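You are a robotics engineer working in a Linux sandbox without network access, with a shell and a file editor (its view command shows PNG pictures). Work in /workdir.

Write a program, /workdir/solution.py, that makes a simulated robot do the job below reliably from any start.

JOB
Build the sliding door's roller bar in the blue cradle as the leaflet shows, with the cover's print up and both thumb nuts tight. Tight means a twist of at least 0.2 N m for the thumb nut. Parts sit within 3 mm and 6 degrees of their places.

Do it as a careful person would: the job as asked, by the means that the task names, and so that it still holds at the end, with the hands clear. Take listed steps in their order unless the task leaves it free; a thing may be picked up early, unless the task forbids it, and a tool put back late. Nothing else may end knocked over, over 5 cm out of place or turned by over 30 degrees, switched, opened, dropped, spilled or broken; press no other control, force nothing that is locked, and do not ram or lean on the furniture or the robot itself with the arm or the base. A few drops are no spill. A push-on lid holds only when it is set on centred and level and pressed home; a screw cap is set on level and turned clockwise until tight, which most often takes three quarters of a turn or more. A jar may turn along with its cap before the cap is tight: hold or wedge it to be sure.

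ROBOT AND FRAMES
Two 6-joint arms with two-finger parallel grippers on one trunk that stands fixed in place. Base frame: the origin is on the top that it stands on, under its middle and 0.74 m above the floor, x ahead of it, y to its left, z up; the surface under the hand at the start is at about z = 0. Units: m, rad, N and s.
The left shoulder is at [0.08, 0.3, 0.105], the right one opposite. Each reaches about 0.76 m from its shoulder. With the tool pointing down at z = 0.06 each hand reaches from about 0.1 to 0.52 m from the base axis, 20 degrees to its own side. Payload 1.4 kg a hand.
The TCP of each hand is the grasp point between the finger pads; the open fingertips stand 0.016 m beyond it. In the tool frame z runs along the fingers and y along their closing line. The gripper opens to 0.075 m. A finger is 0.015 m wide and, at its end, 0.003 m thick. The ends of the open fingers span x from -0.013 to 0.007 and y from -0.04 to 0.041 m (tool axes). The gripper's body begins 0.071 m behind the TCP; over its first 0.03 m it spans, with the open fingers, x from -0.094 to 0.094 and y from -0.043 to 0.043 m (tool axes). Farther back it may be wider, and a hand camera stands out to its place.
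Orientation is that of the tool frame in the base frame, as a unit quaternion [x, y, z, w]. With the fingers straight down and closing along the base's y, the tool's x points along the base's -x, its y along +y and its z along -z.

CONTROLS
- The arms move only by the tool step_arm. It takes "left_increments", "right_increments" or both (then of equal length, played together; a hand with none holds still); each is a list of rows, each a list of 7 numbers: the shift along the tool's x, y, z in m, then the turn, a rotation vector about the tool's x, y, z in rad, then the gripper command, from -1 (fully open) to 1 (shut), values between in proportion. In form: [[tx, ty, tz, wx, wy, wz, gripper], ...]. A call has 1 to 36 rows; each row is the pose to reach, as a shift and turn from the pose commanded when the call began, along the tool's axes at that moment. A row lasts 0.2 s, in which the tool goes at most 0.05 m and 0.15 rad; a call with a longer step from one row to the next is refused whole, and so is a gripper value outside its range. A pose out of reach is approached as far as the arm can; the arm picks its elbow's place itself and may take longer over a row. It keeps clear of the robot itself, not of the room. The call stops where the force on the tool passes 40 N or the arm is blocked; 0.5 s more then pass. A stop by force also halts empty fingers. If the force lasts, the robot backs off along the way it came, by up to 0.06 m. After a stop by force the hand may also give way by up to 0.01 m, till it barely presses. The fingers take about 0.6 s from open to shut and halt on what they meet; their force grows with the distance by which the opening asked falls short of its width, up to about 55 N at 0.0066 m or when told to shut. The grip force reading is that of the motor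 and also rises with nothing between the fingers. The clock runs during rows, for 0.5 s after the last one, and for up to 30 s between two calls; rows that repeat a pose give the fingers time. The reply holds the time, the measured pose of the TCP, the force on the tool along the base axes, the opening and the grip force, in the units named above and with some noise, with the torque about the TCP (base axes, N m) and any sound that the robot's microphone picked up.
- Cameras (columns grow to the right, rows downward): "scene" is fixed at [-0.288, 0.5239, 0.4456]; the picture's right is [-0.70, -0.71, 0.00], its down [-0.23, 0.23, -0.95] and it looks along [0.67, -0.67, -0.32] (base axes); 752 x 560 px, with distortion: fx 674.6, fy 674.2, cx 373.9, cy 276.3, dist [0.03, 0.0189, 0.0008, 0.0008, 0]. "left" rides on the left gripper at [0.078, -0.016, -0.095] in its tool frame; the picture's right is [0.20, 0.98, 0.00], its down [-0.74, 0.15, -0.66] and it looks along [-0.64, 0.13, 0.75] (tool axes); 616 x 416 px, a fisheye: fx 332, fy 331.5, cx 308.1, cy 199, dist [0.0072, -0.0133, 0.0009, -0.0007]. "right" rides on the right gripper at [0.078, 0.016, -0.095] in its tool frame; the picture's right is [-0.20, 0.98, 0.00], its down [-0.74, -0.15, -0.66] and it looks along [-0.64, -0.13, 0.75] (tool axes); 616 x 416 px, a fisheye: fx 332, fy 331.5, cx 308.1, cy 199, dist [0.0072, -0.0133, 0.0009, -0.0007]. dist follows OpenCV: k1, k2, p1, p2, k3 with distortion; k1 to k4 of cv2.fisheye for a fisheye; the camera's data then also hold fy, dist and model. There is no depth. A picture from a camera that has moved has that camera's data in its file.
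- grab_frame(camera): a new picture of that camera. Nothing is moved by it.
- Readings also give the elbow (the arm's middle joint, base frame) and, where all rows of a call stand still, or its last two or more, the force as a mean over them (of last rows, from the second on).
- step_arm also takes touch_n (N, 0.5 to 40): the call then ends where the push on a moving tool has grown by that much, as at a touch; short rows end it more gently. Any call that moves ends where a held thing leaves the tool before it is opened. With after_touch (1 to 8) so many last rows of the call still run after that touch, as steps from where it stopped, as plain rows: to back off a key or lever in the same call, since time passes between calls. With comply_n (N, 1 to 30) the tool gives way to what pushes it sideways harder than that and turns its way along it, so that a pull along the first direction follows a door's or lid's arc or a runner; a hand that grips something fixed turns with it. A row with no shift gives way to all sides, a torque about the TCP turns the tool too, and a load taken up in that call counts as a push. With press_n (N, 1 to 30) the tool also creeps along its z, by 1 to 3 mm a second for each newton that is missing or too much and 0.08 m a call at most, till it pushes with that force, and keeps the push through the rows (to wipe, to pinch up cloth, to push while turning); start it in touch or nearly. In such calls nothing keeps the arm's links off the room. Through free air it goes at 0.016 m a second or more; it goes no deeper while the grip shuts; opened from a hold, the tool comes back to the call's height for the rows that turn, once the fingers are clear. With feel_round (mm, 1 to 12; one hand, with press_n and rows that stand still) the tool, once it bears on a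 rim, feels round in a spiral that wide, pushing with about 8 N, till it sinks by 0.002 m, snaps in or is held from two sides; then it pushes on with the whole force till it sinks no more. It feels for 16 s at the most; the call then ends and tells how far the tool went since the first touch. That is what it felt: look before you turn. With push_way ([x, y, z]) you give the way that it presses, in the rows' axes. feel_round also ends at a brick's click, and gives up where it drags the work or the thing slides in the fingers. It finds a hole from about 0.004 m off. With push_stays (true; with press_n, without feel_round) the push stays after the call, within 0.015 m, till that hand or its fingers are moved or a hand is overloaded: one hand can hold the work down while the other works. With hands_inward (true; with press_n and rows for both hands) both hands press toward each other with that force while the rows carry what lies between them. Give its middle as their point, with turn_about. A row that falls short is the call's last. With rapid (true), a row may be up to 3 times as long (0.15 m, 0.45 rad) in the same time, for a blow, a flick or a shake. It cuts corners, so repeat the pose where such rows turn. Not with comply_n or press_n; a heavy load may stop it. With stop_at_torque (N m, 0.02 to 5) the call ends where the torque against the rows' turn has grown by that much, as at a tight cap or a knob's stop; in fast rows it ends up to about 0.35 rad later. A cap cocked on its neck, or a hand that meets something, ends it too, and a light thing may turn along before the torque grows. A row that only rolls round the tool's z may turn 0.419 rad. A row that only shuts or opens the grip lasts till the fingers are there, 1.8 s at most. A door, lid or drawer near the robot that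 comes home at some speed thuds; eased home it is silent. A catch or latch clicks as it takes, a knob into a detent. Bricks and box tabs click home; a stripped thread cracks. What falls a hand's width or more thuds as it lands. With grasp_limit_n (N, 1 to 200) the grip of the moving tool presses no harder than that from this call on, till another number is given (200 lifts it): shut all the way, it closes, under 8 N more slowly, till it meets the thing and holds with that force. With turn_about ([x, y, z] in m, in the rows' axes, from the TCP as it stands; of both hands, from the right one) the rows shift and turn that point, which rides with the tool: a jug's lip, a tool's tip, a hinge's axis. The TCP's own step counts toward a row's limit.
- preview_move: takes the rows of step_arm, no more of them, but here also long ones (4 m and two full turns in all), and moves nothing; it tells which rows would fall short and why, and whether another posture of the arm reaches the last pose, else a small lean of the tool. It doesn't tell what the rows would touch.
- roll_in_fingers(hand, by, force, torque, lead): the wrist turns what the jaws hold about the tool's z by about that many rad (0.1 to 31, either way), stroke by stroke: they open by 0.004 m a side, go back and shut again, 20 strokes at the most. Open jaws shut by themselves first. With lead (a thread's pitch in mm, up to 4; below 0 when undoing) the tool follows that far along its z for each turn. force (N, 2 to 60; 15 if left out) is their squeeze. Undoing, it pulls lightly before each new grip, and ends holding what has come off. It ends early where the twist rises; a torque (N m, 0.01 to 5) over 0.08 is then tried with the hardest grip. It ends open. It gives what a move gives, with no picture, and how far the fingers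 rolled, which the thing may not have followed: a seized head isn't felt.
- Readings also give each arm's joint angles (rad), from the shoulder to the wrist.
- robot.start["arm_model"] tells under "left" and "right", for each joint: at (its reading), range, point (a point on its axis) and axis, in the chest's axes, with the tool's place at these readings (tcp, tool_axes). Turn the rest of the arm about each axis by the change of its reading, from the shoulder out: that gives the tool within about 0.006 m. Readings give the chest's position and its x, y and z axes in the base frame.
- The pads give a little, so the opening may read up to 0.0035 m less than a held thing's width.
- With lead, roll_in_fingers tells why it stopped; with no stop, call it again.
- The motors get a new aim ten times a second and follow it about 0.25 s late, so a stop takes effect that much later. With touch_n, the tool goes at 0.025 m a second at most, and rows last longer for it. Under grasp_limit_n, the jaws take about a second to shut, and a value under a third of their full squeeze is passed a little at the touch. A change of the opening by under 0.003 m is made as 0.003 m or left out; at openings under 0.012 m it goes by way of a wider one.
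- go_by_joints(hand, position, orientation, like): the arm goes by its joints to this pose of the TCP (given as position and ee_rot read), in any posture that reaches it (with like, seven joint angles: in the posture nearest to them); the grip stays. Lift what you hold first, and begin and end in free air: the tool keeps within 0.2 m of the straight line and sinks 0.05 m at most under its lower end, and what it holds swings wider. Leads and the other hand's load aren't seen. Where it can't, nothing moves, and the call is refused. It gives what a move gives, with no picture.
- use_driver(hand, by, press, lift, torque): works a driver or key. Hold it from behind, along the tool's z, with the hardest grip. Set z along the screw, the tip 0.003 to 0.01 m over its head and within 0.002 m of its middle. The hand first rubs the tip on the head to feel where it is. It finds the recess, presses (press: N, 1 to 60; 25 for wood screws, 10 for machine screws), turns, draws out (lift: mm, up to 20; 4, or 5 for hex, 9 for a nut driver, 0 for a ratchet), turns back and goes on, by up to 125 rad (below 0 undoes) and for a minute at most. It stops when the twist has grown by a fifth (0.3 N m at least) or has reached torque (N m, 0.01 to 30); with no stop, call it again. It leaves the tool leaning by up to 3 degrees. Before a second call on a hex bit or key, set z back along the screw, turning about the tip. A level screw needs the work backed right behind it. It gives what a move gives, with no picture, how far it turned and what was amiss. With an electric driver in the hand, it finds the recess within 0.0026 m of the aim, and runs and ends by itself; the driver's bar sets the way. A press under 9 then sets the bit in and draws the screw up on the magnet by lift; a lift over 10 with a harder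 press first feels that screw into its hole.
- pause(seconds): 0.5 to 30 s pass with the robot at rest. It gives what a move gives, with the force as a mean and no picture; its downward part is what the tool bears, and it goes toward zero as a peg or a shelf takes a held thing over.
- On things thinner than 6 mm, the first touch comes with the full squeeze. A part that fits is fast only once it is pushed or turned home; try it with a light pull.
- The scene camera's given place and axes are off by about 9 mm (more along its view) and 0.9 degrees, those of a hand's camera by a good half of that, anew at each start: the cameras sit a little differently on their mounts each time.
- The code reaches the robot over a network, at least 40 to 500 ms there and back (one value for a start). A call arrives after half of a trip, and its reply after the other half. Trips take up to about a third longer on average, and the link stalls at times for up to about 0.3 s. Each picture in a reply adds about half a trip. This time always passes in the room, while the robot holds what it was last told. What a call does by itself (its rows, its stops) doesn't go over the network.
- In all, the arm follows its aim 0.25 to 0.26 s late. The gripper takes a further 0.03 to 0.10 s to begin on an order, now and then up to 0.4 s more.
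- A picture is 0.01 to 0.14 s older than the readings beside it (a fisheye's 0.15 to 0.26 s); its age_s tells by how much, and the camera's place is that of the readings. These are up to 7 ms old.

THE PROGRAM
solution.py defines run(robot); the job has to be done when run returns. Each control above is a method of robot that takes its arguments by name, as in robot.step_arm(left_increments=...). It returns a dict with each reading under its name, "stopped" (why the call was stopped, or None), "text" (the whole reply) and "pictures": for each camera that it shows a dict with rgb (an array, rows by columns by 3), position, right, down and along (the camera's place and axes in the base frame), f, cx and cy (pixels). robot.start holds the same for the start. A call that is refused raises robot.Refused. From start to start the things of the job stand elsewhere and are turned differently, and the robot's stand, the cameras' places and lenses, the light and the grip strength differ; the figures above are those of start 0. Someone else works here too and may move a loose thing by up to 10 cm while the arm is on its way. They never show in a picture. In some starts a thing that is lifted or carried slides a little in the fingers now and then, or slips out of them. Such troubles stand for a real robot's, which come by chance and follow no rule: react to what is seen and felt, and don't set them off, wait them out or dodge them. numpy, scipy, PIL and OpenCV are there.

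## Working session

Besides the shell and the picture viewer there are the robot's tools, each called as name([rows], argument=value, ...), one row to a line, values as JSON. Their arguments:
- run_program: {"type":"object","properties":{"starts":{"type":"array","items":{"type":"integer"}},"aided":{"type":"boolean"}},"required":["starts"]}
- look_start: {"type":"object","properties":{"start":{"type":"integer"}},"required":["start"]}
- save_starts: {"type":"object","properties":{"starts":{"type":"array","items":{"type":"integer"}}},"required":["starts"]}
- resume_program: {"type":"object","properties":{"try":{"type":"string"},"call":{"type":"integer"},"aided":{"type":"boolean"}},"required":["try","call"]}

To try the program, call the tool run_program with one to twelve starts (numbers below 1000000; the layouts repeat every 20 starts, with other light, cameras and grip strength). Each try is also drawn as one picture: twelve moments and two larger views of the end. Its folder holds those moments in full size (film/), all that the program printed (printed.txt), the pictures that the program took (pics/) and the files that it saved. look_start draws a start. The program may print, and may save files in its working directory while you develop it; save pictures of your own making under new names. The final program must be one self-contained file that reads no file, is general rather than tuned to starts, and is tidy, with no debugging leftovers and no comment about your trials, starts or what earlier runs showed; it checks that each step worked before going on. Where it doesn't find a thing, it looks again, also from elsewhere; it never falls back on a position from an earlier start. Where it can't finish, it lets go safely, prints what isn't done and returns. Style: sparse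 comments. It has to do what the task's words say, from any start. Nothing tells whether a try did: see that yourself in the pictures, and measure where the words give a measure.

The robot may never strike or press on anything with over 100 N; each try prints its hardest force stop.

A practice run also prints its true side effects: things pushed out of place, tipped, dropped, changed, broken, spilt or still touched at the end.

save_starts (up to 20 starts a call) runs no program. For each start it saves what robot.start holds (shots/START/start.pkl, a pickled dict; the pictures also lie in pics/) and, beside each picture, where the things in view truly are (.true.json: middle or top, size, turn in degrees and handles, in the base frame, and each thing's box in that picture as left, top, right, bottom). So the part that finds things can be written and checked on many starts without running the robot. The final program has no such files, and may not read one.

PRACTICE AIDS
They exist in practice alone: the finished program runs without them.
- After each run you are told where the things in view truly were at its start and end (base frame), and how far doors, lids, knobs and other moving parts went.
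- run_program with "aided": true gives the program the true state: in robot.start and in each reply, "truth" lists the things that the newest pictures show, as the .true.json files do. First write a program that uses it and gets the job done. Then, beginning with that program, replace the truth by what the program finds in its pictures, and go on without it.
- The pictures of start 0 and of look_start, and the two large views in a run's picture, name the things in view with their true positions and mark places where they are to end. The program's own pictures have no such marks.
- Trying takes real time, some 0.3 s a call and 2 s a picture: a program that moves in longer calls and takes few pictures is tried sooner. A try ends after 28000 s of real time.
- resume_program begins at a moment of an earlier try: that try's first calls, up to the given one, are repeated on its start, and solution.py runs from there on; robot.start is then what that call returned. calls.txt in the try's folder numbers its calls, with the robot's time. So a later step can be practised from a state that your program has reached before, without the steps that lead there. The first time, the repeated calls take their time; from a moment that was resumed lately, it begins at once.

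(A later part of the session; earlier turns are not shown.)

```bash
cd /workdir && cat src/j_job.py
```

```text
# ---------------------------------------------------------------- the job

class Step:
    """A part's place on its base, and how far above it the part first meets what takes it (mm)."""

    def __init__(self, kind, at, z, entry, base="plate"):
        self.kind, self.base, self.seat, self.entry = kind, base, flat(*np.r_[at, z] * MM), entry * MM


STEPS = ([Step("plate", (0, 0), SADDLE, 4, "cradle")] + [Step("bush", at, 4, 21) for at in AXLES]
         + [Step("wheel", at, 6, 13) for at in AXLES] + [Step("spacer", at, 4, 32) for at in STUDS]
         + [Step("guide", (0, 0), 4, 11)] + [Step("buffer", at, 4, 11) for at in TONGUES]
         + [Step("cover", (0, 0), 20, 16)] + [Step("nut", at, 24, 12) for at in STUDS])
HOVER = 0.035
WIDE, NARROW = 9 * MM, 5 * MM
Plan = collections.namedtuple("Plan", "cost thing arm grip hand spot")


class Builder(Mover):

    def goal(self, step):
        return self.scene.all(step.base)[0].pose @ step.seat

    def loose(self, kind):
        return [thing for thing in self.scene.all(kind) if not thing.fitted and not thing.holder]

    def unexplored(self):
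        """How much each cell of the table is worth a look."""
        reach = np.min([norm(CELLS - arm.chain.foot) for arm in self.arms], 0)
        cradles = self.scene.all("cradle")
        if not cradles:
            return 1.0 * (reach < 0.6)
        along_it, behind = np.moveaxis(apply(inv(cradles[0].pose), CELLS), 2, 0)[:2]
        return (reach < 0.8) * (abs(along_it) < 0.6) * (abs(behind) < 0.3) * (0.1 + 0.3 ** self.scene.votes.sum(2))

    def survey(self):
        def complete():
            return all(len(self.scene.all(kind)) >= sum(step.kind == kind for step in STEPS) for kind in HOLDS)

        self.first_look()
        self.search(lambda: self.scene.all("cradle"), self.unexplored())
        self.search(complete, self.unexplored(), 6)
        self.choose_parks()

    def free_spots(self, room, thing):
        """Poses on the bare table, among the job's things, with room around them."""
        shape, votes = thing.shape, self.scene.votes
        known = np.array([t.pose[:2, 3] for t in self.scene.things if t.sightings > 1 or t.kind in LONG])
        hull = ConvexHull(np.vstack([known, *[arm.chain.foot[:2] for arm in self.arms]])).equations
        bare = (votes[..., TABLE] > 0.7 * votes.sum(2)) & ((CELLS[..., :2] @ hull[:, :2].T + hull[:, 2]).max(2) < 0.03)
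        places = CELLS[::5, ::5][bare[::5, ::5]]
        yaws = np.arange(0, 360 / shape.turns, 30) * DEG if shape.turns else np.zeros(1)
        poses = frame(places[:, None], spin(Z, yaws)).reshape(-1, 4, 4)
        half = shape.size / MM / 2 + 6
        under = lattice((-half[0], half[0]), (-half[1], half[1]), (0, 0), 12) + shape.middle * [1, 1, 0]
        return poses[(room.gap(room.wide, poses, under) >= 0) & bare[cell_of(apply(poses, under))].all(1)]

    def plan(self, step):
        """The cheapest way on: straight to the seat, or to a spot on the table for a new grip."""
        grips, spins = GRIPS[step.kind], SHAPES[step.kind].spins
        astray = [t for t in self.loose(step.kind) if norm((t.pose - self.goal(step))[:2, 3]) < 0.025]
        lean, rooms = (grips.pitches / 0.5) ** 2, {arm: Room(self.scene, arm, astray, True) for arm in self.arms}
        seating = {arm: room.rate(self.goal(step) @ spins, grips.poses, grips.widths + NARROW, step.entry + 0.016)[0]
                   + 4 * lean + grips.costs for arm, room in rooms.items()}

        def taking(room, pose):
            costs, hands = room.rate(pose @ spins, grips.poses, grips.widths + WIDE, HOVER)
            return costs + 0.7 * lean + grips.costs, hands

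        def best(costs, thing, arm, hands, spot=None):
            return Plan(costs.min(), thing, arm, costs.argmin(), hands[costs.argmin()], spot)

        takes = []
        for thing, arm in itertools.product(astray or self.loose(step.kind), self.arms):
            costs, hands = taking(Room(self.scene, arm, [thing], True), thing.pose)
            costs += [3 / (1 + thing.sightings) + 3 * thing.setbacks[arm, k] for k in range(len(costs))]
            takes.append((costs, thing, arm, hands))
        plans = [best(costs + seating[arm], thing, arm, hands) for costs, thing, arm, hands in takes]
        costs, thing, arm, hands = min(takes, key=lambda take: take[0].min())
        second = min(self.arms, key=lambda a: seating[a].min())
        if min(plan.cost for plan in plans) > costs.min() + seating[second].min() + 5:
            spots = self.free_spots(rooms[arm], thing)
            awkward = sum((norm(spots[:, :3, 3] - a.chain.foot) - 0.33) ** 2 for a in (arm, second))
            awkward += 0.1 * norm(spots[:, :3, 3] - thing.pose[:3, 3]) ** 2
            for spot in spots[np.argsort(awkward)[:30]]:
                there = rooms[arm].rate(spot @ spins, grips.poses, grips.widths + WIDE, HOVER)[0]
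                onward = (taking(rooms[second], spot)[0] + seating[second]).min()
                plans.append(best(costs + there + onward + 2, thing, arm, hands, spot))
        return min(plans, key=lambda plan: plan.cost)

    def grasp(self, plan):
        _, thing, arm, k, hand, _ = plan
        width, grip = GRIPS[thing.kind].widths[k], inv(thing.pose) @ hand
        opening = Room(self.scene, arm, [thing]).opening(hand, width)
        arm.grip = float(1 - 2 * opening / OPEN)
        for _ in range(3):
            arrived = self.arrive(arm, hand, 0.018)
            if not arrived or norm((arm.hand() - hand)[:3, 3]) < 2 * MM:
                break
        if arrived:
            self.set_fingers(arm, 0)
        if arrived and -4 * MM < arm.width - width < 2.5 * MM and arm.width > MM:
            self.scene.hand_over(thing, arm, True)
            self.scene.squeeze(thing, grip)
            self.scene.views = []
            arm.holding = width, arm.width
        else:
            self.set_fingers(arm, opening)
        self.rise(arm, 0.025)
        return arm.held

    def watch(self, arm):
        """Looks, and follows the held thing if it has slid in the fingers. False if it is gone."""
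        thing, before = arm.held, arm.held.pose
        if abs(arm.width - arm.holding[1]) < 2.5 * MM:
            self.scene.loosen(thing, [0.5 * MM, 0, 0.5 * MM, 0, 0.02, 0])
            share = self.look(arm).get(thing, 0)
            if share < 0.7 or norm((thing.pose - before)[:3, 3]) > 1.2 * MM:
                starts = [frame(PAD + shift * MM, spin(Y, angle * DEG)) @ frame(-PAD) @ before
                          for angle in (0, -7, 7, -15, 15, -25, 25) for shift in (0 * Z, 4 * Z, 4 * X, -4 * X)]
                share = self.scene.refind(self.view, thing, [thing.pose, *starts], [3 * MM, MM / 3, 3 * MM, 0.02, 0.1, 0.03])
                self.note("refound", offset(thing.pose @ inv(before)), share)
            return True
        self.scene.hand_over(thing, arm, False)
        self.scene.lose(thing)
        return False

    def let_go(self, arm):
        thing = arm.held
        self.relax(arm)
        self.scene.hand_over(thing, arm, False)
        self.set_fingers(arm, Room(self.scene, arm, [thing]).opening(arm.hand(), arm.holding[0]))
        self.scene.views = []
        self.rise(arm, HOVER)
        self.sync(arm)
        self.set_fingers(arm, arm.holding[0] + 0.03)

    def bring(self, arm, goal, lift):
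        """Carries the held thing to above its goal."""
        thing, room = arm.held, Room(self.scene, arm)
        cost, hand = room.rate(goal @ thing.shape.spins, inv(thing.pose)[None], np.array([arm.holding[0] + NARROW]), lift)
        return np.isfinite(cost[0]) and self.arrive(arm, shifted(hand[0], Z * lift), afar=True) and self.watch(arm)

    def set_down(self, arm, spot):
        thing = arm.held
        if self.bring(arm, spot, 0.02):
            self.arrive(arm, spot @ thing.turn_at(spot) @ inv(thing.pose))
            self.let_go(arm)
            self.scene.forget(thing)
            thing.pose = flat(*thing.pose[:2, 3], 0, yaw_of(thing.pose))
            self.scene.add(thing, UPRIGHT + [3 * MM, 3 * MM, 0, 0, 0, 0.03 * (thing.shape.turns > 0)])
            self.look(arm)

    def put_aside(self, arm):
        """Frees the hand at the nearest free spot or, failing that, on what lies under it."""
        spots = self.free_spots(Room(self.scene, arm), arm.held)
        for spot in spots[np.argsort(norm((spots - arm.held.placed())[:, :2, 3]) + norm(spots[:, :3, 3] - arm.chain.foot) / 2)[:40]]:
            if arm.held:
                self.set_down(arm, spot)
        if arm.held and self.watch(arm):
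            thing = arm.held
            self.lower(arm, shifted(thing.placed(), -Z * thing.placed()[2, 3]))
            self.let_go(arm)
            self.scene.lose(thing)

    def lower(self, arm, goal):
        """Takes the held thing straight down to a little beyond the goal, or until it meets something."""
        thing = arm.held
        heights = np.arange((thing.placed() - goal)[2, 3] - MM, -4.5 * MM, -1.5 * MM)
        hands = shifted(goal, Z * heights[:, None]) @ thing.turn_at(goal) @ inv(thing.pose)
        postures = arm.posture(hands, arm.q - arm.aim)
        if len(postures) and arm.chain.margin(postures).min() > 0:
            return self.follow(arm, postures, touch_n=12)

    def line_up(self, arm, step):
        thing = arm.held
        for _ in range(3):
            goal = self.goal(step)
            if not self.arrive(arm, shifted(goal, Z * (step.entry + 3 * MM)) @ thing.turn_at(goal) @ inv(thing.pose)):
                return False
            if not self.watch(arm):
                return False
            miss = thing.miss(self.goal(step))
            self.note("hover", miss)
            if norm(miss[:2]) + thing.shape.radius * abs(miss[5]) / 2 < 1.1 * MM:
                break
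        return True

    def insert(self, arm, step):
        thing = arm.held
        if not self.bring(arm, self.goal(step), step.entry + 0.016):
            return False
        for _ in range(3):
            if not self.line_up(arm, step):
                return False
            stopped = self.lower(arm, self.goal(step))
            self.note("down", thing.miss(self.goal(step)), stopped)
            way = (arm.hand()[:3, :3].T @ -Z).tolist()
            if thing.miss(self.goal(step))[2] > step.entry - 2 * MM and step.kind not in ("nut", "plate"):
                self.send(arm, [arm.aim] * 3, press_n=12, feel_round=3, push_way=way)
                self.note("felt", thing.miss(self.goal(step)))
            if thing.miss(self.goal(step))[2] > 1.5 * MM and step.kind in ("wheel", "bush", "spacer", "buffer", "guide"):
                self.send(arm, [arm.aim] * 8, press_n=20, push_way=way)
                self.note("pressed", thing.miss(self.goal(step)))
            if arm in self.unsure:
                self.relax(arm)
            if not self.watch(arm):
                return False
            height = thing.miss(self.goal(step))[2]
            self.note("looked", thing.miss(self.goal(step)))
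            if height < 2 * MM or step.kind == "nut":
                break
            self.rise(arm, step.entry + 0.012 - height)
        else:
            return False
        if step.kind == "nut":
            for _ in range(5):
                reply = self.call("roll_in_fingers", hand=arm.side, by=31, force=20, torque=0.3, lead=1.0)
                self.unsure.add(arm)
                self.note("rolled", thing.miss(self.goal(step)))
                self.look(arm)
                if "twist" in reply["text"]:
                    break
        self.let_go(arm)
        return self.check(arm, thing, step) or step.kind == "nut"

    def check(self, arm, thing, step):
        """Looks whether a part sits in its place."""
        scene, base, turning = self.scene, self.scene.all(step.base)[0], MM / thing.shape.radius
        seat = step.seat @ thing.turn_at(self.goal(step))
        scene.loosen(thing, [0.02] * 3 + [0.5, 0.5, 0.5 * (thing.shape.turns > 0)])
        scene.tie(thing, base, seat, [0.6 * MM, 0.6 * MM, 2 * MM, 0.03, turning, turning])
        thing.fitted = True
        share = self.look(arm).get(thing, 0)
        if share < 0.7:
            tilts = [np.eye(3)] + [spin(axis, min(0.25, 2 * MM / size)) for axis, size in zip((X, -X, Y, -Y), thing.shape.size[[1, 1, 0, 0]] / 3)]
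            starts = [shifted(base.pose @ seat, Z * z) @ frame(axes=tilt) for z in np.arange(0, step.entry + MM, 4 * MM) for tilt in tilts]
            share = scene.refind(self.view, thing, starts, [2 * MM, 2 * MM, 2 * MM, 0.1, 2 * turning, 2 * turning * (thing.shape.turns > 0)])
        miss = thing.miss(self.goal(step))
        self.note("released", miss, share)
        thing.fitted = share > 0.55 and norm(miss[:3]) < 2.2 * MM and norm(miss[3:]) < (3 if step.kind in LONG else 5) * DEG
        if thing.fitted:
            scene.tie(thing, base, seat, [0.3 * MM] * 3 + [0.003, 0.2 * turning, 0.5 * turning])
        elif share < 0.55:
            scene.lose(thing)
        return thing.fitted

    def note(self, *what):
        pass

    def fit(self, step):
        found, ready = {}, None
        for _ in range(14):
            if not self.search(lambda: self.loose(step.kind), self.unexplored()):
                return False
            plan = self.plan(step)
            cost, thing, arm, k, hand, spot = plan
            if np.isinf(cost):
                if thing.sightings > 2:
                    return False
                self.scene.lose(thing)
                continue
            hover = shifted(hand, Z * HOVER)
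            away = offset(inv(hover) @ arm.hand())
            if ready is not arm or found.get(thing, 0) < 0.5 or norm(away[:3]) > 0.012 or norm(away[3:]) > 0.3:
                self.make_way(arm)
                arm.grip = float(1 - 2 * min(GRIPS[step.kind].widths[k] + 0.03, OPEN) / OPEN)
                if not self.arrive(arm, hover, afar=True):
                    thing.setbacks[arm, k] += 1
                    continue
                self.scene.loosen(thing, [MM, MM, 0, 0, 0, 0.02 * (thing.shape.turns > 0)])
                found, ready = self.look(arm), arm
                if found.get(thing, 0) < 0.5 and thing in self.scene.things:
                    self.scene.lose(thing)
                continue
            ready = None
            if not self.grasp(plan):
                thing.setbacks[arm, k] += 1
            elif spot is not None:
                self.set_down(arm, spot)
            elif self.insert(arm, step):
                return True
            if arm.held:
                thing.setbacks[arm, k] += 1
                self.put_aside(arm)
        return False


def run(robot):
    builder = Builder(robot)
    builder.survey()
    for step in STEPS:
        if not builder.fit(step):
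            print("Not done:", step.kind, "and what follows it.")
            return
```

```bash
cd /workdir && cat src/a_math.py src/b_chain.py src/c_shapes.py src/e_arm.py
```

```text
import collections
import copy
import itertools

import cv2
import numpy as np
from scipy.spatial import ConvexHull
from scipy.spatial.transform import Rotation

MM = 0.001
DEG = np.pi / 180
X, Y, Z = np.eye(3)
DOWN = np.diag([-1.0, 1.0, -1.0])


# ---------------------------------------------------------------- geometry

def skew(vector):
    return np.cross(np.eye(3), vector)


def spin(axis, angle):
    angle = np.asarray(angle, float)[..., None, None]
    k = skew(axis)
    return np.eye(3) + np.sin(angle) * k + (1 - np.cos(angle)) * (k @ k)


def frame(place=(0, 0, 0), axes=np.eye(3)):
    place = np.asarray(place, float)
    pose = np.zeros(np.broadcast_shapes(place.shape[:-1], axes.shape[:-2]) + (4, 4))
    pose[..., :3, :3] = axes
    pose[..., :3, 3] = place
    pose[..., 3, 3] = 1
    return pose


def flat(x, y, z, yaw=0.0):
    return frame((x, y, z), spin(Z, yaw))


def nudge(six):
    return frame(six[:3], cv2.Rodrigues(np.array(six[3:], float))[0])


def offset(pose):
    return np.r_[pose[:3, 3], Rotation.from_matrix(pose[:3, :3]).as_rotvec()]


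def adjoint(pose):
    out = np.zeros((6, 6))
    out[:3, :3] = out[3:, 3:] = pose[:3, :3]
    out[:3, 3:] = skew(pose[:3, 3]) @ pose[:3, :3]
    return out


def inv(pose):
    return np.linalg.inv(pose)


def apply(pose, points):
    return np.asarray(points, float) @ pose[..., :3, :3].swapaxes(-1, -2) + (
        pose[:3, 3] if pose.ndim == 2 else pose[..., None, :3, 3])


def shifted(pose, by):
    return frame(pose[..., :3, 3] + by, pose[..., :3, :3])


def norm(vectors):
    return np.linalg.norm(vectors, axis=-1)


def unit(vectors):
    return vectors / (norm(vectors)[..., None] + 1e-12)


def wrap(angle):
    return (angle + np.pi) % (2 * np.pi) - np.pi


def yaw_of(pose):
    return np.arctan2(pose[1, 0], pose[0, 0])


def tilt_of(pose):
    return np.arccos(np.clip(pose[2, 2], -1, 1))


def grid(*axes):
    return np.stack(np.meshgrid(*axes, indexing="ij"), -1).reshape(-1, len(axes))


# ---------------------------------------------------------------- kinematics

ACTIVE = [0, 1, 3, 4, 5, 6]


class Chain:
    """An arm's nominal kinematics. Joint vectors and poses may come in stacks."""

    def __init__(self, model, chest):
        self.limits = np.array(model["range"])[ACTIVE]
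        self.points = np.array(model["point"])[ACTIVE] + chest
        self.axes = unit(np.array(model["axis"])[ACTIVE])
        tool_axes = Rotation.from_matrix(np.array(model["tool_axes"]).T).as_matrix()
        self.home = frame(np.array(model["tcp"]) + chest, tool_axes)
        self.axes, self.points, self.home = self.joints(-np.array(model["at"])[ACTIVE])
        self.foot = self.points[0] * [1, 1, 0]

    def joints(self, q):
        pose, axes, points = np.eye(4), [], []
        for j, (axis, point) in enumerate(zip(self.axes, self.points)):
            turn = spin(axis, q[..., j])
            pose = pose @ frame(point - turn @ point, turn)
            axes.append(pose[..., :3, :3] @ axis)
            points.append(pose[..., :3, :3] @ point + pose[..., :3, 3])
        return np.stack(axes, -2), np.stack(points, -2), pose @ self.home

    def tool(self, q):
        return self.joints(q)[2]

    def jacobian(self, q):
        """Shift and turn of the tool, in its own axes, for each joint."""
        axes, points, tool = self.joints(q)
        return np.vstack([(np.cross(axes, tool[:3, 3] - points) @ tool[:3, :3]).T, (axes @ tool[:3, :3]).T])

    def weight(self, q):
        """Rough gravity torque on each joint."""
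        axes, points, tool = self.joints(q)
        hand = tool[..., :3, 3] - 0.11 * tool[..., :3, 2]
        masses = [(1, 1.4, points[..., 1:3, :].mean(-2)), (2, 0.9, points[..., 2:4, :].mean(-2)),
                  (3, 0.45, points[..., 4, :]), (5, 0.9, hand)]
        return sum((np.cross(at[..., None, :] - points, -9.8 * mass * Z) * axes).sum(-1) * (np.arange(6) <= last)
                   for last, mass, at in masses)

    def solve(self, tool):
        """Joint angles for a tool pose, elbow up; nan where it is out of reach."""
        p = self.points
        hub = np.array([p[5, 0], p[0, 1], p[4, 2]])
        wrist = (tool @ inv(self.home) @ np.r_[hub, 1])[..., :3] - self.foot
        heading = np.arctan2(wrist[..., 1], wrist[..., 0])
        axes = spin(Z, -heading) @ tool[..., :3, :3]
        along = axes[..., :, 2]
        pitch = np.arctan2(along[..., 0], along[..., 2]) % (2 * np.pi)
        swing = np.arccos(np.clip(along[..., 1] * self.home[1, 2], -1, 1))
        rest = (spin(Y, pitch) @ spin(self.axes[4], swing)).swapaxes(-1, -2) @ axes @ self.home[:3, :3].T
        roll = np.arctan2(rest[..., 0, 2], rest[..., 0, 0]) * self.axes[5, 1]
        upper, fore, short = p[2, 2] - p[1, 2], p[3] - p[2], hub[2] - p[3, 2]
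        lower = np.hypot(fore[0], fore[2])
        out = norm(wrist[..., :2]) - short * np.sin(pitch) - (p[1, 0] - p[0, 0])
        up = wrist[..., 2] - short * np.cos(pitch) - p[1, 2]
        cos = (out ** 2 + up ** 2 - upper ** 2 - lower ** 2) / (2 * upper * lower)
        bend = np.arccos(np.where(abs(cos) < 1, cos, np.nan))
        shoulder = np.arctan2(out, up) - np.arctan2(lower * np.sin(bend), upper + lower * np.cos(bend))
        elbow = bend - np.arctan2(fore[0], fore[2])
        return np.stack([heading * self.axes[0, 2], shoulder, elbow, pitch - shoulder - elbow, swing, roll], -1)

    def margin(self, q):
        return np.nan_to_num(np.minimum(q - self.limits[:, 0], self.limits[:, 1] - q).min(-1), nan=-1)


# ---------------------------------------------------------------- shapes (sizes in mm)

TABLE, BRASS, ORANGE, RED, BLACK, GREY, BLUE, OTHER, HIDDEN = range(9)


def box(x, y, z):
    return grid(x, y, z) * MM


def ring(radius, z, at=(0, 0), sides=24):
    angle = np.arange(sides) * 2 * np.pi / sides
    radius *= (1 + 1 / np.cos(np.pi / sides)) / 2
    return np.c_[at[0] + radius * np.cos(angle), at[1] + radius * np.sin(angle), np.full(sides, z)] * MM


def drum(radius, low, high):
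    return np.vstack([ring(radius, low), ring(radius, high)])


def pin(radius, top, at):
    return np.vstack([ring(r, z, at, 12) for r, z in ((radius, 4), (radius, top - 1.2), (radius - 1, top))])


def block(x, y, z, corner):
    return np.vstack([box((corner - x, x - corner), (-y, y), z), box((-x, x), (corner - y, y - corner), z)])


def oblong(x, y, z):
    return box(x, y, [z])[[0, 1, 3, 2]]


class Shape:
    """Convex solids and flat marks, with points strung along the edges and spread over the top."""

    def __init__(self, colour, solids, marks=(), step=3, turns=1):
        self.colour, self.turns = colour, turns
        self.spins = flat(0, 0, 0, np.arange(0, 360, 360 / (turns or 24)) * DEG)
        edges, planes = [], []
        for k, corners in enumerate(solids):
            hull = ConvexHull(corners)
            faces = hull.equations
            planes.append(faces[np.unique(faces.round(5) + 0.0, axis=0, return_index=True)[1]])
            for i, m in grid(range(len(faces)), range(3)):
                one, two = faces[i, :3], faces[hull.neighbors[i, m], :3]
                if hull.neighbors[i, m] > i and one @ two < 0.99999:
                    edges.append((*corners[np.delete(hull.simplices[i], m)], one, two, one @ two < 0.8, k))
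        for mark in marks:
            edges += [(a, b, Z, Z, True, -1) for a, b in zip(mark, np.roll(mark, 1, 0))]
        rows = []
        for a, b, *rest in edges:
            count = max(1, round(norm(b - a) / (step * MM)))
            rows += [(a + (b - a) * (i + 0.5) / count, unit(b - a), *rest) for i in range(count)]
        self.points, self.along, self.one, self.two, self.sharp, self.solid = map(np.array, zip(*rows))
        self.solids, self.planes = solids, np.vstack(planes)
        self.cuts = np.cumsum([0] + [len(p) for p in planes[:-1]])
        low, high = np.vstack(solids).min(0), np.vstack(solids).max(0)
        self.middle, self.size = (low + high) / 2, high - low
        self.radius = norm(self.size) / 2
        top = grid(*[np.arange(a + MM / 2, b, 1.5 * MM) for a, b in zip(low[:2], high[:2])], [-0.1])
        top[:, 2] = 10 - 10.1 * self.entry(10 * Z, top)
        self.top = top[np.isfinite(top[:, 2])]
        face = self.top[np.random.default_rng(0).permutation(len(self.top))[:160]]
        for mark in marks:
            outline = (mark[:, :2] / MM).astype(np.float32)
            face = face[[cv2.pointPolygonTest(outline, tuple(p[:2] / MM), True) < -0.5 for p in face]]
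        self.face = face

    def entry(self, eye, points, grow=0.0):
        """Share of the way from the eye to each point at which a solid is entered; inf for a miss."""
        gap = grow - self.planes[:, :3] @ eye - self.planes[:, 3]
        rate = (points - eye) @ self.planes[:, :3].T + 1e-15
        way = gap / rate
        into = np.maximum.reduceat(np.where(rate < 0, way, 0), self.cuts, 1)
        out = np.minimum.reduceat(np.where(rate < 0, np.inf, way), self.cuts, 1)
        return np.where(into < out, into, np.inf).min(1)

    def edges(self, eye):
        """Edge points that the eye sees, and which of them lie on the outline."""
        sight = unit(eye - self.points)
        one, two = (sight * self.one).sum(1), (sight * self.two).sum(1)
        rim = (one > 0) != (two > 0)
        index = np.nonzero(rim | (self.sharp & (one > 0.15) & (two > 0.15)))[0]
        entry = self.entry(eye, self.points[index], -0.15 * MM)
        return index[entry >= 1], (rim[index] & np.isinf(entry))[entry >= 1]


AXLES = [(x, -10) for x in (-105, -45, 45, 105)]
STUDS = [(-75, 12), (75, 12)]
TONGUES = [(-142, 0), (142, 0)]
SADDLE = 24
PAD = np.array([0.5, 0, 10]) * MM
FINGER_CUTS = [(16, -5.1, 6.3, 2.9), (2.7, -16.9, 7.2, 4.7), (-9.3, -25, 6.8, 6.8), (-23.3, -35, 7.4, 11.5),
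               (-39.3, -46.7, 7.3, 18.4), (-55.3, -67.5, 6.3, 25.5)]


def cradle_solids():
    solids = [box((-170, 170), (-40, 40), (0, 8))]
    for s in (-1, 1):
        across, lengthwise = (s * 68, s * 82), (-12, 12)
        solids += [box(across, (-31, 31), (8, SADDLE)), box((s * 140.4, s * 163), lengthwise, (8, SADDLE))]
        solids.append(np.vstack([box((s * 155.6, s * 163), lengthwise, [SADDLE]),
                                 box((s * 158, s * 163), lengthwise, [28])]))
        solids += [np.vstack([box(across, (u * 23.6, u * 31), [SADDLE]), box(across, (u * 26, u * 31), [28])])
                   for u in (-1, 1)]
    return solids


def finger(side):
    cuts = [box((a, b), (0.2 * side, thick * side), [z]) for z, a, b, thick in FINGER_CUTS]
    return Shape(BLACK, [np.vstack(pair) for pair in zip(cuts, cuts[1:])], step=2)


SHEET = box((-155, 155), (-23, 23), (0, 4))
SHAPES = {
    "cradle": Shape(BLUE, cradle_solids(), [oblong((-50, 50), (-38.6, -25.1), 8.2)], 6),
    "plate": Shape(GREY, [SHEET, box((-8, 8), (-2, 2), (4, 15))]
                   + [box((x - 2, x + 2), (-8, 8), (4, 15)) for x, _ in TONGUES]
                   + [pin(4, 25, at) for at in AXLES] + [pin(3, 36, at) for at in STUDS], step=5),
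    "cover": Shape(GREY, [SHEET], [ring(4.4, 4, at, 12) for at in AXLES] + [ring(3.4, 4, at, 12) for at in STUDS], 5),
    "bush": Shape(BRASS, [drum(10.35, 0.2, 1.7), drum(7.05, 1.7, 15)], [ring(4.3, 15, sides=16)], turns=0),
    "wheel": Shape(ORANGE, [drum(18, 0.1, 2), drum(14, 2, 10), drum(18, 10, 11.9)], [ring(7.4, 11.9)], turns=0),
    "spacer": Shape(BLACK, [drum(6.85, 0.4, 15.6)], [ring(3.4, 15.6, sides=16)], turns=0),
    "nut": Shape(BRASS, [drum(6, 0, 4), drum(13, 4, 14)], [ring(3.3, 14, sides=16)], turns=0),
    "buffer": Shape(GREY, [block(11, 19, (0, 15), 2.5)], [oblong((-2.4, 2.4), (-8.4, 8.4), 15)], turns=2),
    "guide": Shape(RED, [block(16, 13, (0, 15), 2), box((-11, 11), (-31, -13), (5.5, 9.5))],
                   [oblong((-8.4, 8.4), (-2.4, 2.4), 15)]),
}
LONG = ("cradle", "plate", "cover")
SMALL = [kind for kind in SHAPES if kind not in LONG]
FINGERS = {side: finger(side) for side in (-1, 1)}
PALM = Shape(BLACK, [box((-72, 8), (-64, 64), (-110, -54))], step=8)


# ---------------------------------------------------------------- arms

# An arm's errors: its stand, joint zeros, give under friction, sag under weight, play, camera mount.
STAND, ZERO, GIVE, SAG, PLAY, MOUNT = (slice(k, k + 6) for k in range(0, 36, 6))
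ERROR_MEAN = np.r_[0, 0, 0, 0, -0.011, 0, np.zeros(6), 0.42, 0, 0, 0.05, 0.2, 0.1, 0, 0, 0, 0.01, 0.012, np.zeros(13)]
ERROR_SPREAD = np.r_[[0.004] * 3, [0.007] * 3, 0.025, 0.012, 0.012, [0.045] * 3, 0.15, 0.08, 0.08, 0.1, 0.15, 0.3,
                     0, 0.001, 0.001, 0.004, 0.004, 0, [0.0012] * 3, [0.0025] * 3, 0.0035, 0.0035, 0.007, [0.006] * 3]
LAGS = np.array([[-7, -24, -19, -12, -8, -9], [7, 16, 14, 12, 10, 9]]) * 0.001
OPEN = 0.075


class Arm:
    """Readings, commanded posture and estimated errors of one arm."""

    def __init__(self, start, side):
        self.side, self.inward = side, -1 if side == "left" else 1
        self.chain = Chain(start["arm_model"][side], np.array(start["chest position"]))
        self.errors, self.at, self.table = ERROR_MEAN.copy(), None, None
        self.grip, self.held, self.park = -1.0, None, None
        self.lags, self.ways = LAGS.copy(), np.ones(6, int)
        self.read(start)
        self.aim = self.noted = self.q
        picture = start["pictures"][side]
        axes = Rotation.from_matrix(np.array([picture[key] for key in ("right", "down", "along")]).T).as_matrix()
        self.camera = inv(self.chain.tool(self.q)) @ frame(picture["position"], axes)

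    def read(self, reply):
        q = np.array(reply[self.side + "_joint angles"])[ACTIVE]
        tool, slope = self.chain.tool(q), self.chain.jacobian(q)[:3]
        miss = (reply[self.side + "_position"] - tool[:3, 3]) @ tool[:3, :3]
        self.q = q + slope.T @ np.linalg.solve(slope @ slope.T + 0.01 * np.eye(3), miss)
        self.width = reply[self.side + "_grip_width"]
        self.force = np.array(reply[self.side + "_wrist_force"])

    def mount(self):
        return self.camera @ nudge(self.errors[MOUNT])

    def stand(self):
        return frame(self.chain.foot) @ nudge(self.errors[STAND]) @ frame(-self.chain.foot)

    def bending(self, q, slack=0.0):
        e = self.errors
        return e[ZERO] + e[GIVE] * slack + e[SAG] * self.chain.weight(q) + e[PLAY]

    def hand_at(self, q, slack=0.0):
        """Where the tool truly is at these joint readings."""
        return self.stand() @ self.chain.tool(q + self.bending(q, slack))

    def hand(self):
        return self.hand_at(self.q, self.q - self.aim)

    def posture(self, hand, slack=0.0):
        """Joint readings at which the tool truly has this pose."""
        q = self.chain.solve(inv(self.stand()) @ hand)
        return q - self.bending(q - self.errors[ZERO], slack)

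    def slope(self, q, slack):
        """How the true tool pose follows the errors."""
        joints = self.chain.jacobian(q + self.bending(q, slack))
        stand = adjoint(inv(self.hand_at(q, slack)) @ frame(self.chain.foot))
        return np.hstack([stand, joints, joints * slack, joints * self.chain.weight(q), joints, np.zeros((6, 6))])
```

```bash
cd /workdir && cat src/h_room.py src/i_move.py dev/x_debug.py
```

```text
# ---------------------------------------------------------------- keeping clear

FINE = 2 * MM
FLOOR = tuple(round(n * CELL / FINE) for n in CELLS.shape[:2])


def lattice(x, y, z, step):
    return grid(*[np.linspace(a, b, round((b - a) / step) + 1) for a, b in (x, y, z)]) * MM


FINGER = FINGERS[1].points[(FINGERS[1].points[:, 2] > -0.025) | (np.arange(len(FINGERS[1].points)) % 3 == 0)]
BODY = np.vstack([lattice((-75, -5), (-45, 45), (-90, -71), 15), lattice((-70, -6), (-32, 32), (-270, -110), 32)])
BULK = np.vstack([BODY, lattice((-94, -94), (-40, 40), (-200, -80), 20), lattice((0, 104), (-31, 31), (-107, -107), 15),
                  lattice((88, 88), (-31, 31), (-123, -91), 15)])


def finger_points(opening):
    half = FINGER + Y * np.asarray(opening)[..., None, None] / 2
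    return np.concatenate([half, half * [1, -1, 1]], -2)


def fine_cell(points):
    index = np.clip((points[..., :2] - CELLS[0, 0, :2] + CELL / 2) / FINE, 0, np.array(FLOOR) - 1).astype(int)
    return index[..., 0], index[..., 1]


def widened(heights, by):
    size = 2 * round(by / FINE) + 1
    return cv2.dilate(heights, cv2.getStructuringElement(cv2.MORPH_ELLIPSE, (size, size)))


class Room:
    """Height maps of what one arm has to keep clear of, with three margins."""

    def __init__(self, scene, arm, without=(), parked=False):
        self.arm = arm
        other, = set(scene.arms) - {arm}
        q = other.park if parked else other.q
        links = other.chain.joints(q)[1]
        taken = np.zeros(CELLS.shape[:2])
        taken[cell_of(np.vstack([apply(other.hand_at(q), BULK), *np.linspace(links[1:-1], links[2:], 12)]))] = 0.6
        hard, clutter = scene.terrain()
        hard = np.maximum(hard, spread_out(taken, 0.035))
        for place, radius, height in (0, 0.06, 0.6), (other.chain.foot, 0.065, 0.2), (arm.chain.foot, 0.045, 0.08):
            hard[norm(CELLS - place) < radius] = height
        hard, clutter = (cv2.resize(heights, FLOOR[::-1]) for heights in (hard, clutter))
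        for thing in scene.things:
            if thing not in without and not thing.holder:
                points = apply(thing.pose, thing.shape.top)
                np.maximum.at(hard, fine_cell(points), points[:, 2].astype(np.float32))
        self.tight = widened(hard, 2 * MM)
        self.easy = widened(np.maximum(hard, clutter), 4 * MM)
        self.wide = widened(self.easy, 8 * MM)

    @staticmethod
    def gap(heights, poses, points):
        placed = apply(poses, points)
        return (placed[..., 2] - heights[fine_cell(placed)]).min(-1)

    def opening(self, hand, width):
        """How far the fingers may open about a thing, keeping as far from it as from its neighbours."""
        slacks = np.arange(5, 23) * MM
        blocked = self.gap(self.tight, hand, finger_points(width + slacks)) < 0
        return width + max(slacks[~np.maximum.accumulate(blocked)].max(initial=0) * 0.6, 5 * MM)

    def elbow_room(self, q):
        """How much nearer the hand may come to its own upper arm."""
        _, links, tools = self.arm.chain.joints(q)
        points = np.vstack([BODY[::2], apply(self.arm.camera, -0.016 * Z)])
        points, upper = apply(tools, points) - links[:, 1:2], links[:, 2:3] - links[:, 1:2]
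        share = np.clip((points * upper).sum(-1) / (upper * upper).sum(-1), 0, 1)
        return norm(points - share[..., None] * upper).min(-1) - 0.07

    def headroom(self, q, opening=None):
        """Least height of the hand and its load over the surroundings, for each posture."""
        arm = self.arm
        points = [BULK, finger_points(arm.width if opening is None else opening)[::2]]
        if arm.held:
            outline = np.vstack([arm.held.shape.points, arm.held.shape.face * [1, 1, 0]])
            drooping = outline - 0.08 * norm(outline)[:, None] * Z
            points.append(apply(arm.held.pose, drooping))
        return np.minimum(self.gap(self.wide, arm.hand_at(q), np.vstack(points)), 0.015 + 3 * self.elbow_room(q))

    def rate(self, poses, grips, widths, lift):
        """For each grip: the least cost of holding a thing so at one of these poses, and that tool pose."""
        arm, hands = self.arm, poses[:, None] @ grips
        outward = 0.01 * unit((poses[0, :3, 3] - arm.chain.foot) * [1, 1, 0])
        q = arm.posture(np.array([shifted(hands, by) for by in (0, Z * lift, outward)]))
        margin = arm.chain.margin(q).min(0)
        costs, at = np.full(margin.shape, np.inf), np.nonzero(margin > 0.05)
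        if len(at[0]):
            fingers, body = finger_points(widths[at[1]]), self.gap(self.easy, hands[at], BULK) - 3 * MM
            tight, easy = (np.minimum(self.gap(heights, hands[at], fingers), body) for heights in (self.tight, self.easy))
            tight = np.min([tight, self.elbow_room(q[0][at]), self.elbow_room(q[1][at])], 0)
            costs[at] = (np.where(tight > 0, 0, np.inf) + 3 * np.clip(-easy / (4 * MM), 0, 1) + 0.1 / margin[at]
                         + 0.2 * q[0][at][:, 5] ** 2 + 0.15 * norm(q[0][at] - arm.q) ** 0.5)
        return costs.min(0), hands[costs.argmin(0), range(len(grips))]

    def lifted(self, q, by):
        chain = self.arm.chain
        tool = chain.tool(q)
        up = chain.solve(shifted(tool, Z * by))
        if np.isnan(up).any():
            up = q - np.eye(6)[1] * by / norm(tool[:3, 3] - chain.foot)
        return np.clip(up, *(chain.limits + [0.04, -0.04]).T)

    def route(self, goal, opening=None):
        """Postures that lead to the goal, no higher than needed; None if there is no way."""
        start, chain = self.arm.q, self.arm.chain
        first, last = self.headroom(np.array([start, goal]), opening) - 2 * MM
        low = min(chain.tool(start)[2, 3], chain.tool(goal)[2, 3])
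        tucked = chain.solve(frame(chain.foot + (0.22, 0, 0.14), DOWN))
        for pull, height in [(pull, height) for pull in (0, 0.5, 1) for height in np.arange(0, 0.15, 0.015)]:
            ends = [self.lifted(q, max(low + height - chain.tool(q)[2, 3], 0)) for q in (start, goal)]
            inner = [q + pull * (tucked - q) * [0, 1, 1, 1, 1, 0] for q in ends]
            corners = np.array([start, ends[0], *inner, ends[1], goal])
            way = along(chain, corners, 0.008)
            gone = progress(chain, way)
            margin = np.minimum(*[end + 0.5 * np.maximum(far - 0.02, 0) for end, far in ((first, gone), (last, gone[-1] - gone))])
            if last > -0.04 and (self.headroom(way, opening) >= np.minimum(margin, 0.012)).all():
                return corners


def progress(chain, postures):
    """Way covered at each posture, in metres, with turns counted in."""
    tools = chain.tool(postures)
    steps = np.maximum(norm(np.diff(tools[:, :3, 3], axis=0)), 0.25 * norm(np.diff(postures, axis=0)))
    return np.r_[0, np.cumsum(steps + 1e-9)]


def along(chain, corners, step, ease=0.0):
    """Postures spaced along the way through the corners, closer at its ends if eased."""
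    dense = np.vstack([np.linspace(corners[:-1], corners[1:], 8, axis=1).reshape(-1, 6)])
    way = progress(chain, dense)
    share = np.linspace(0, 1, int(way[-1] / step * (1 + ease / 2)) + 2 + int(3 * ease))
    share += ease * (share ** 2 * (3 - 2 * share) - share)
    return np.array([np.interp(share * way[-1], way, joint) for joint in dense.T]).T


# ---------------------------------------------------------------- grips

PITCHES = np.array([-20, -10, 0, 10, 18, 25, 31, 36, 41, 45, 49]) * DEG
# Where a kind is held: x, y, turn of the closing line, width, height of the fingertips, cost.
HOLDS = {
    "bush": [(0, 0, 0, 14, 4, 0)],
    "wheel": [(0, 0, 0, 36, 1.8, 0)],
    "spacer": [(0, 0, 0, 14, 4, 0)],
    "nut": [(0, 0, 0, 26, 4.5, 0)],
    "buffer": [(0, 0, 0, 38, 4, 0), (0, 0, 90, 22, 4, 0)],
    "guide": [(0, 0, 90, 32, 4, 0), (0, -9, 0, 44, 3, 2)],
    "plate": [(0, 0, 0, 4, 6, 0), (0, 0, 90, 16, 6, 4)],
    "cover": [(x, 0, 0, 46, z, abs(x) / 12 + (z > 0)) for x in (0, -20, 20, -40, 40, -60, 60) for z in (-3, 0.9)],
}


class Grips:
    """All tool poses in which a kind may be held, in the thing's frame."""

    def __init__(self, kind):
        shape, rows = SHAPES[kind], []
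        for x, y, turn, width, tips, cost in HOLDS[kind]:
            for yaw, pitch in grid((turn * DEG, (turn + 180) * DEG)[:1 + (shape.turns == 1)], PITCHES):
                axes = spin(Z, yaw) @ spin(Y, -pitch) @ DOWN
                place = np.array([x, y, 0]) * MM - axes @ PAD
                place[2] = tips * MM - (FINGER @ axes[2]).min()
                body = apply(frame(place, axes), BULK)
                above = (abs(body - shape.middle)[:, :2] < shape.size[:2] / 2).all(1)
                if (body[above, 2] > shape.size[2] - 5 * MM).all():
                    rows.append((frame(place, axes), width * MM, pitch, cost))
        self.poses, self.widths, self.pitches, self.costs = map(np.array, zip(*rows))


GRIPS = {kind: Grips(kind) for kind in HOLDS}


# ---------------------------------------------------------------- moving and looking

BACK_OFF = np.array([0.010, 0.018, 0.018, 0.018, 0.012, 0.012])
# Where the hand stands to look about: distance from the arm's foot, height, outward lean in degrees.
OUTLOOKS = [(0.16, 0.14, -3), (0.23, 0.19, 15), (0.24, 0.25, 35), (0.36, 0.21, 22), (0.45, 0.17, 28)]


class Mover:
    """Moves the arms by way of their joint angles, making up for friction, and takes pictures."""

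    def __init__(self, robot):
        self.robot = robot
        self.arms = [Arm(robot.start, side) for side in ("left", "right")]
        self.scene = Scene(self.arms)
        self.unsure, self.view = set(self.arms), None

    def call(self, name, **arguments):
        reply = getattr(self.robot, name)(**arguments)
        for arm in self.arms:
            arm.read(reply)
        return reply

    def sync(self, arm):
        """Makes the commanded pose a known one again."""
        if arm in self.unsure:
            tool = arm.chain.tool(arm.q)
            arm.aim = arm.q
            self.call("go_by_joints", hand=arm.side, position=tool[:3, 3].tolist(),
                      orientation=Rotation.from_matrix(tool[:3, :3]).as_quat().tolist(), like=np.insert(arm.q, 2, 0).tolist())
            self.unsure.discard(arm)

    def send(self, arm, aims, **options):
        """Plays the commanded postures; gives the reason if it was stopped."""
        steps = [arm.aim]
        for aim in aims:
            move = offset(inv(arm.chain.tool(steps[-1])) @ arm.chain.tool(aim))
            steps += list(np.linspace(steps[-1], aim, 2 + int(max(norm(move[:3]) / 0.046, norm(move[3:]) / 0.138)))[1:])
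        for first in range(0, len(steps) - 1, 36):
            part = np.array(steps[first:first + 37])
            tools = arm.chain.tool(part)
            rows = [[*offset(pose).tolist(), arm.grip] for pose in inv(tools[0]) @ tools[1:]]
            reply = self.call("step_arm", **{arm.side + "_increments": rows}, **options)
            arm.aim = part[-1]
            if reply["stopped"] or "reach" in reply["text"] or "press_n" in options:
                self.unsure.add(arm)
            if reply["stopped"]:
                dense = along(arm.chain, part, MM)
                nearest = dense[norm(arm.chain.tool(dense)[:, :3, 3] - arm.chain.tool(arm.q)[:3, 3]).argmin()]
                arm.aim = nearest if "row's line" in reply["text"] else arm.q
                return reply["stopped"]

    def follow(self, arm, postures, **options):
        """Leads each joint by what it lags, so that the readings pass through the postures."""
        aims = []
        for last, q in zip([arm.q, *postures], postures):
            arm.ways = np.where(abs(q - last) > 1e-4, q > last, arm.ways)
            aims.append(q + arm.lags[arm.ways, range(6)])
        return self.send(arm, aims + [aims[-1]] * 2, **options)

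    def set_fingers(self, arm, opening):
        arm.grip = float(np.clip(1 - 2 * opening / OPEN, -1, 1))
        self.send(arm, [arm.aim] * 2)

    def relax(self, arm):
        """Takes the push off what the hand bears on."""
        self.sync(arm)
        self.send(arm, [arm.q + arm.lags.mean(0)] * 2)

    def way_to(self, arm, goal):
        self.sync(arm)
        corners = Room(self.scene, arm).route(goal, max(arm.width, OPEN * (1 - arm.grip) / 2))
        return None if corners is None else along(arm.chain, corners, 0.025 if arm.held else 0.032, 0.7)[1:]

    def travel(self, arm, goal):
        way = self.way_to(arm, goal)
        return way is not None and not self.follow(arm, way) and arm not in self.unsure

    @staticmethod
    def descent(arm, hand, rise):
        """Postures of a last stretch from above, in which every joint keeps to one way."""
        back = arm.posture(shifted(hand, Z * rise)) - arm.posture(hand)
        ways = (back < 0.003).astype(int)
        ways[1:4] = back[1:4] < 0
        goal = arm.posture(hand, -arm.lags[ways, range(6)])
        extra = np.where(ways, -1, 1) * np.maximum(abs(back), BACK_OFF) - back
        share = np.array([1, 1, 0.85, 0.65, 0.47, 0.32, 0.2, 0.11, 0.04, 0])[:, None]
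        return goal + share * back + share ** 2 * extra

    def arrive(self, arm, hand, rise=0.012, afar=False):
        """Comes down on a pose to within a millimetre or so, and learns the joints' lag."""
        self.sync(arm)
        last = self.descent(arm, hand, rise)
        if arm.chain.margin(last).min() < 0:
            return False
        way = self.way_to(arm, last[0]) if afar else along(arm.chain, np.array([arm.q, last[0]]), 0.012)[1:]
        if way is None or self.follow(arm, [*way, *last[1:]]) or arm in self.unsure:
            return False
        arm.lags[arm.ways, range(6)] += 0.8 * np.clip(last[-1] - arm.q, -0.01, 0.01)
        return True

    def rise(self, arm, by):
        """Straight up, out of a grip or a seat."""
        hands = shifted(arm.hand(), Z * np.linspace(0, by, 3 + int(by / 0.006))[:, None] ** 1.3 / by ** 0.3)
        postures = arm.posture(hands)
        postures += arm.q - postures[0]
        postures = postures[arm.chain.margin(postures) > 0]
        return len(postures) > 1 and not self.follow(arm, postures[1:])

    def picture(self, arm):
        return View(self.robot.grab_frame(camera=arm.side)["pictures"][arm.side], arm)

    def look(self, arm):
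        self.view = self.picture(arm)
        self.view.classify()
        return self.scene.absorb(self.view)

    @staticmethod
    def outlook(arm, heading, reach, height, lean):
        turned = frame(arm.chain.foot, spin(Z, heading * DEG * arm.inward))
        return arm.chain.solve(turned @ frame((reach, 0, height), spin(Y, -lean * DEG) @ DOWN))

    def first_look(self):
        """Each arm draws in and looks over the middle of the table, which also shows up its errors."""
        views = []
        for arm in self.arms:
            self.sync(arm)
            drawn_in = np.r_[arm.q[0], self.outlook(arm, 0, 0.2, 0.15, 5)[1:]]
            self.follow(arm, along(arm.chain, np.array([arm.q, drawn_in]), 0.03, 0.7)[1:])
        for arm in self.arms:
            for k, (heading, level) in enumerate([(12, 0), (12, 1), (12, 2), (55, 2), (55, 1), (55, 0), (30, 1), (5, 0)]):
                goal = self.outlook(arm, heading, *OUTLOOKS[level])
                goal[4:] += np.array([0.1 * (level == 1), 0.5]) * (-1) ** k
                self.follow(arm, along(arm.chain, np.array([arm.q, goal]), 0.03, 0.7)[1:])
                views.append(self.picture(arm))
        self.scene.settle_in(views)
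        self.scene.find_long()
        self.choose_parks()

    def make_way(self, arm):
        """Parks the other arm."""
        other, = set(self.arms) - {arm}
        if norm(other.park - other.q) > 0.1:
            self.travel(other, other.park)

    def choose_parks(self):
        for arm in self.arms:
            room = Room(self.scene, arm)
            options = np.array([self.outlook(arm, heading, 0.16, 0.14, 0) for heading in (-50, -30, -10, 5)])
            arm.park = options[np.argmax(np.minimum(room.gap(room.wide, arm.hand_at(options), BULK), 0.05))]

    def search(self, done, wanted, most=30):
        """Looks about, where most of the wanted ground shows, until done() holds."""
        if done():
            return True
        wanted, options = wanted[::4, ::4].copy(), []
        lens = self.scene.lens
        for arm, heading, level in itertools.product(self.arms, range(-110, 111, 20), range(len(OUTLOOKS))):
            q = self.outlook(arm, heading, *OUTLOOKS[level])
            seen = apply(inv(arm.hand_at(q) @ arm.mount()), CELLS[::4, ::4])
            clear = (lens[arm].colour_at(seen) != HIDDEN) * np.clip((0.65 - norm(seen)) / 0.3, 0, 1)
            options.append((arm, q, clear))
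        while not done() and most:
            rooms = {arm: Room(self.scene, arm) for arm in self.arms}
            free = [(arm, q, clear) for arm, q, clear in options
                    if rooms[arm].gap(rooms[arm].wide, arm.hand_at(q), np.vstack([BULK, finger_points(OPEN)])) > 0.04]
            best = max(free, key=lambda o: (o[2] * wanted).sum() / (3 + norm(o[1] - o[0].q)), default=None)
            if best is None or (best[2] * wanted).sum() < 2:
                break
            arm, q, clear = best
            options = [option for option in options if option[1] is not q]
            arm.grip = arm.grip if arm.held else -1.0
            if abs(arm.hand_at(q)[1, 3]) < 0.15:
                self.make_way(arm)
            if self.travel(arm, q):
                self.look(arm)
                self.scene.find_long()
                wanted *= 1 - 0.8 * clear
                most -= 1
        return done()


import pickle, os, time, traceback, functools
np.set_printoptions(precision=1,suppress=True,linewidth=220)
_U=np.r_[[1e3]*3,[1/DEG]*3]; _F=None; _S=dict(depth=0,pic=dict(left=0,right=0),calls=0,t=0,truth={},snaps=[])
def _log(*a):
    global _F
    _F=_F or open('log.txt','w',buffering=1); print('  '*_S['depth']+' '.join(str(x) for x in a),file=_F)
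def _fmt(x):
    if isinstance(x,Arm): return x.side[0].upper()
    if isinstance(x,Thing): return '%s%s'%(x.kind,'(held)' if x.holder else (x.pose[:3,3]*1e3).round().astype(int))
    if isinstance(x,Step): return '%s@%s'%(x.kind,(x.seat[:2,3]*1e3).round().astype(int))
    if isinstance(x,np.ndarray) and x.shape==(4,4): return 'T%s'%(x[:3,3]*1e3).round().astype(int)
    if isinstance(x,np.ndarray): return str(x.round(2).tolist()) if x.size<=6 else 'arr'
    if isinstance(x,(float,np.floating)): return '%.3g'%x
    if isinstance(x,(tuple,list)): return '('+' '.join(_fmt(y) for y in x[:8])+')'
    if isinstance(x,dict):
        a=_S['arm']; near=sorted(x,key=lambda t:norm((t.pose if t.holder else inv(a.hand())@t.pose)[:3,3])-t.shape.radius/2-(t.holder is not None))[:3]
        return '{'+' '.join('%s:%.2f'%(k.kind,x[k]) for k in near)+'}'
    return 'fn' if callable(x) else str(x)
class _Rec:
    def __init__(s,robot): s.r=robot; s.start=robot.start; s.Refused=robot.Refused; s.log=[('start',{},s.slim(robot.start))]
    def slim(s,d):
        d=dict(d); d['pictures']={k:{a:b for a,b in p.items() if a!='rgb'} for k,p in (d.get('pictures') or {}).items()}; return d
    def __getattr__(s,name):
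        def f(**kw):
            try: d=getattr(s.r,name)(**kw)
            except s.Refused as e: _log('REFUSED',name,e); raise
            s.log.append((name,kw,s.slim(d))); _S['calls']+=1; _S['t']=d.get('time',_S['t'])
            if name=='grab_frame': _S['pic'][kw['camera']]+=1; _S['truth']=d.get('truth') or []
            opts={k:v for k,v in kw.items() if 'increments' not in k and k!='push_way'}
            if name not in('grab_frame','go_by_joints') and (d['stopped'] or set(opts)-{'touch_n'} or 'reach' in d['text'] or 'sound' in d['text']):
                side='left' if 'left_increments' in kw or kw.get('hand')=='left' else 'right'
                _log('#%d'%_S['calls'],name,opts,'F',d[side+'_wrist_force'],'w',d[side+'_grip_width'],'|',' / '.join(l for l in d['text'].split('\n') if not l.startswith(('left_','right_','chest','time','left joints','right joints')))[:400])
            return d
        return f
def _wrap(cls,name,nest=True,after=None):
    f=getattr(cls,name)
    def g(self,*a,**kw):
        head='%s %s'%(name,' '.join([_fmt(x) for x in a]+['%s=%s'%(k,_fmt(v)) for k,v in kw.items()]))
        if nest: _log('[%d #%d] %s'%(_S['t'],_S['calls'],head)); _S['depth']+=1
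        try: r=f(self,*a,**kw)
        finally: _S['depth']-=nest
        extra=after(self,r,*a) if after else ''
        _log(*(['  ->',_fmt(r),extra] if nest else [head,'->',_fmt(r),extra])); return r
    setattr(cls,name,g)
_absorb=Scene.absorb
def _snap(self,view):
    v=copy.copy(view); v.rgb=v.colours=None; v.blobs=[]; st=(v,self.arms,self.things,self.cov.astype(np.float32))
    pickle.dump((_S['calls'],view.arm.side,_S['pic'][view.arm.side],pickle.dumps(_plain(st))),_S.setdefault('sf',None) or _S.__setitem__('sf',open('snaps.pkl','wb')) or _S['sf']); _S['sf'].flush()
    _S['arm']=view.arm; before=view.arm.hand_at(view.q,view.slack); T={t:t.pose.copy() for t in self.things}; r=_absorb(self,view)
    _S['jump']=offset(inv(before)@view.arm.hand_at(view.q,view.slack))*_U; _S['new']=[_fmt(t) for t in self.things if t not in T]; _S['gone']=[_fmt(t) for t in T if t not in self.things]
    h=view.arm.held; _S['slid']=(np.kron(np.eye(2),h.pose[:3,:3])@offset(inv(T[h])@h.pose))*_U if h in T else ''
    return r
def _plain(st):
    v,arms,things,cov=st
    return dict(view={k:x for k,x in vars(v).items() if k!='arm'},arms=[{k:x for k,x in vars(a).items() if k not in('held','chain')} for a in arms],cov=cov,
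                things=[dict({k:x for k,x in vars(t).items() if k not in('shape','holder','step','setbacks')},holder=t.holder and t.holder.side) for t in things])
Scene.absorb=_snap
_wrap(Mover,'look',False,lambda s,r,a:'#%d jump %s'%(_S['calls'],_S['jump'])+''.join(' %s %s'%(k,_S[k]) for k in('slid','new','gone') if len(_S[k])))
_wrap(Mover,'arrive',False,lambda s,r,a,h,*_:'miss %s'%(np.r_[a.hand()[:3,3]-h[:3,3],offset(inv(h)@a.hand())[3:]]*_U))
_wrap(Mover,'travel',False)
_wrap(Builder,'plan',False,lambda s,r,st:'pitch %d width %d'%(round(GRIPS[st.kind].pitches[r[3]]/DEG),GRIPS[st.kind].widths[r[3]]*1e3))
for _n in _NESTED if '_NESTED' in dir() else ('survey','fit','grasp','insert','set_down','put_aside'): _wrap(Builder,_n,True,(lambda s,r,p:'width %.1f'%(p.arm.width*1e3)) if _n=='grasp' else None)
Builder.note=lambda s,w,e,*a:_log(w,e*_U,*[_fmt(x) for x in a])
class _P(pickle.Pickler):
    def persistent_id(s,o):
        if isinstance(o,Shape): return [k for k,v in SHAPES.items() if v is o][0]
        if isinstance(o,_Rec): return 'robot'
        if isinstance(o,np.ndarray) and o.ndim==3 and o.dtype==np.uint8: return 'rgb'
def _dump(b,tag,*a):
    _S['dumps']=_S.get('dumps',0)+1
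    if _S['dumps']<8:
        with open('dump_%d_%s.pkl'%(_S['calls'],tag),'wb') as f: _P(f).dump((b,a))
def _on(cls,name,bad):
    f=getattr(cls,name)
    def g(self,*a,**kw):
        r=f(self,*a,**kw)
        if bad(r): _dump(self,name,*a)
        return r
    setattr(cls,name,g)
_on(Mover,'arrive',lambda r:not r); _on(Builder,'plan',lambda r:r.cost>12)
_run=run
def run(robot):
    R=_Rec(robot); t=time.process_time()
    try: _run(R)
    except Exception: _log(traceback.format_exc()); print(traceback.format_exc()[-600:])
    print('calls',_S['calls'],'pics',sum(_S['pic'].values()),'sim',round(_S['t']),'cpu',round(time.process_time()-t)); pickle.dump(R.log,open('log.pkl','wb'))
```

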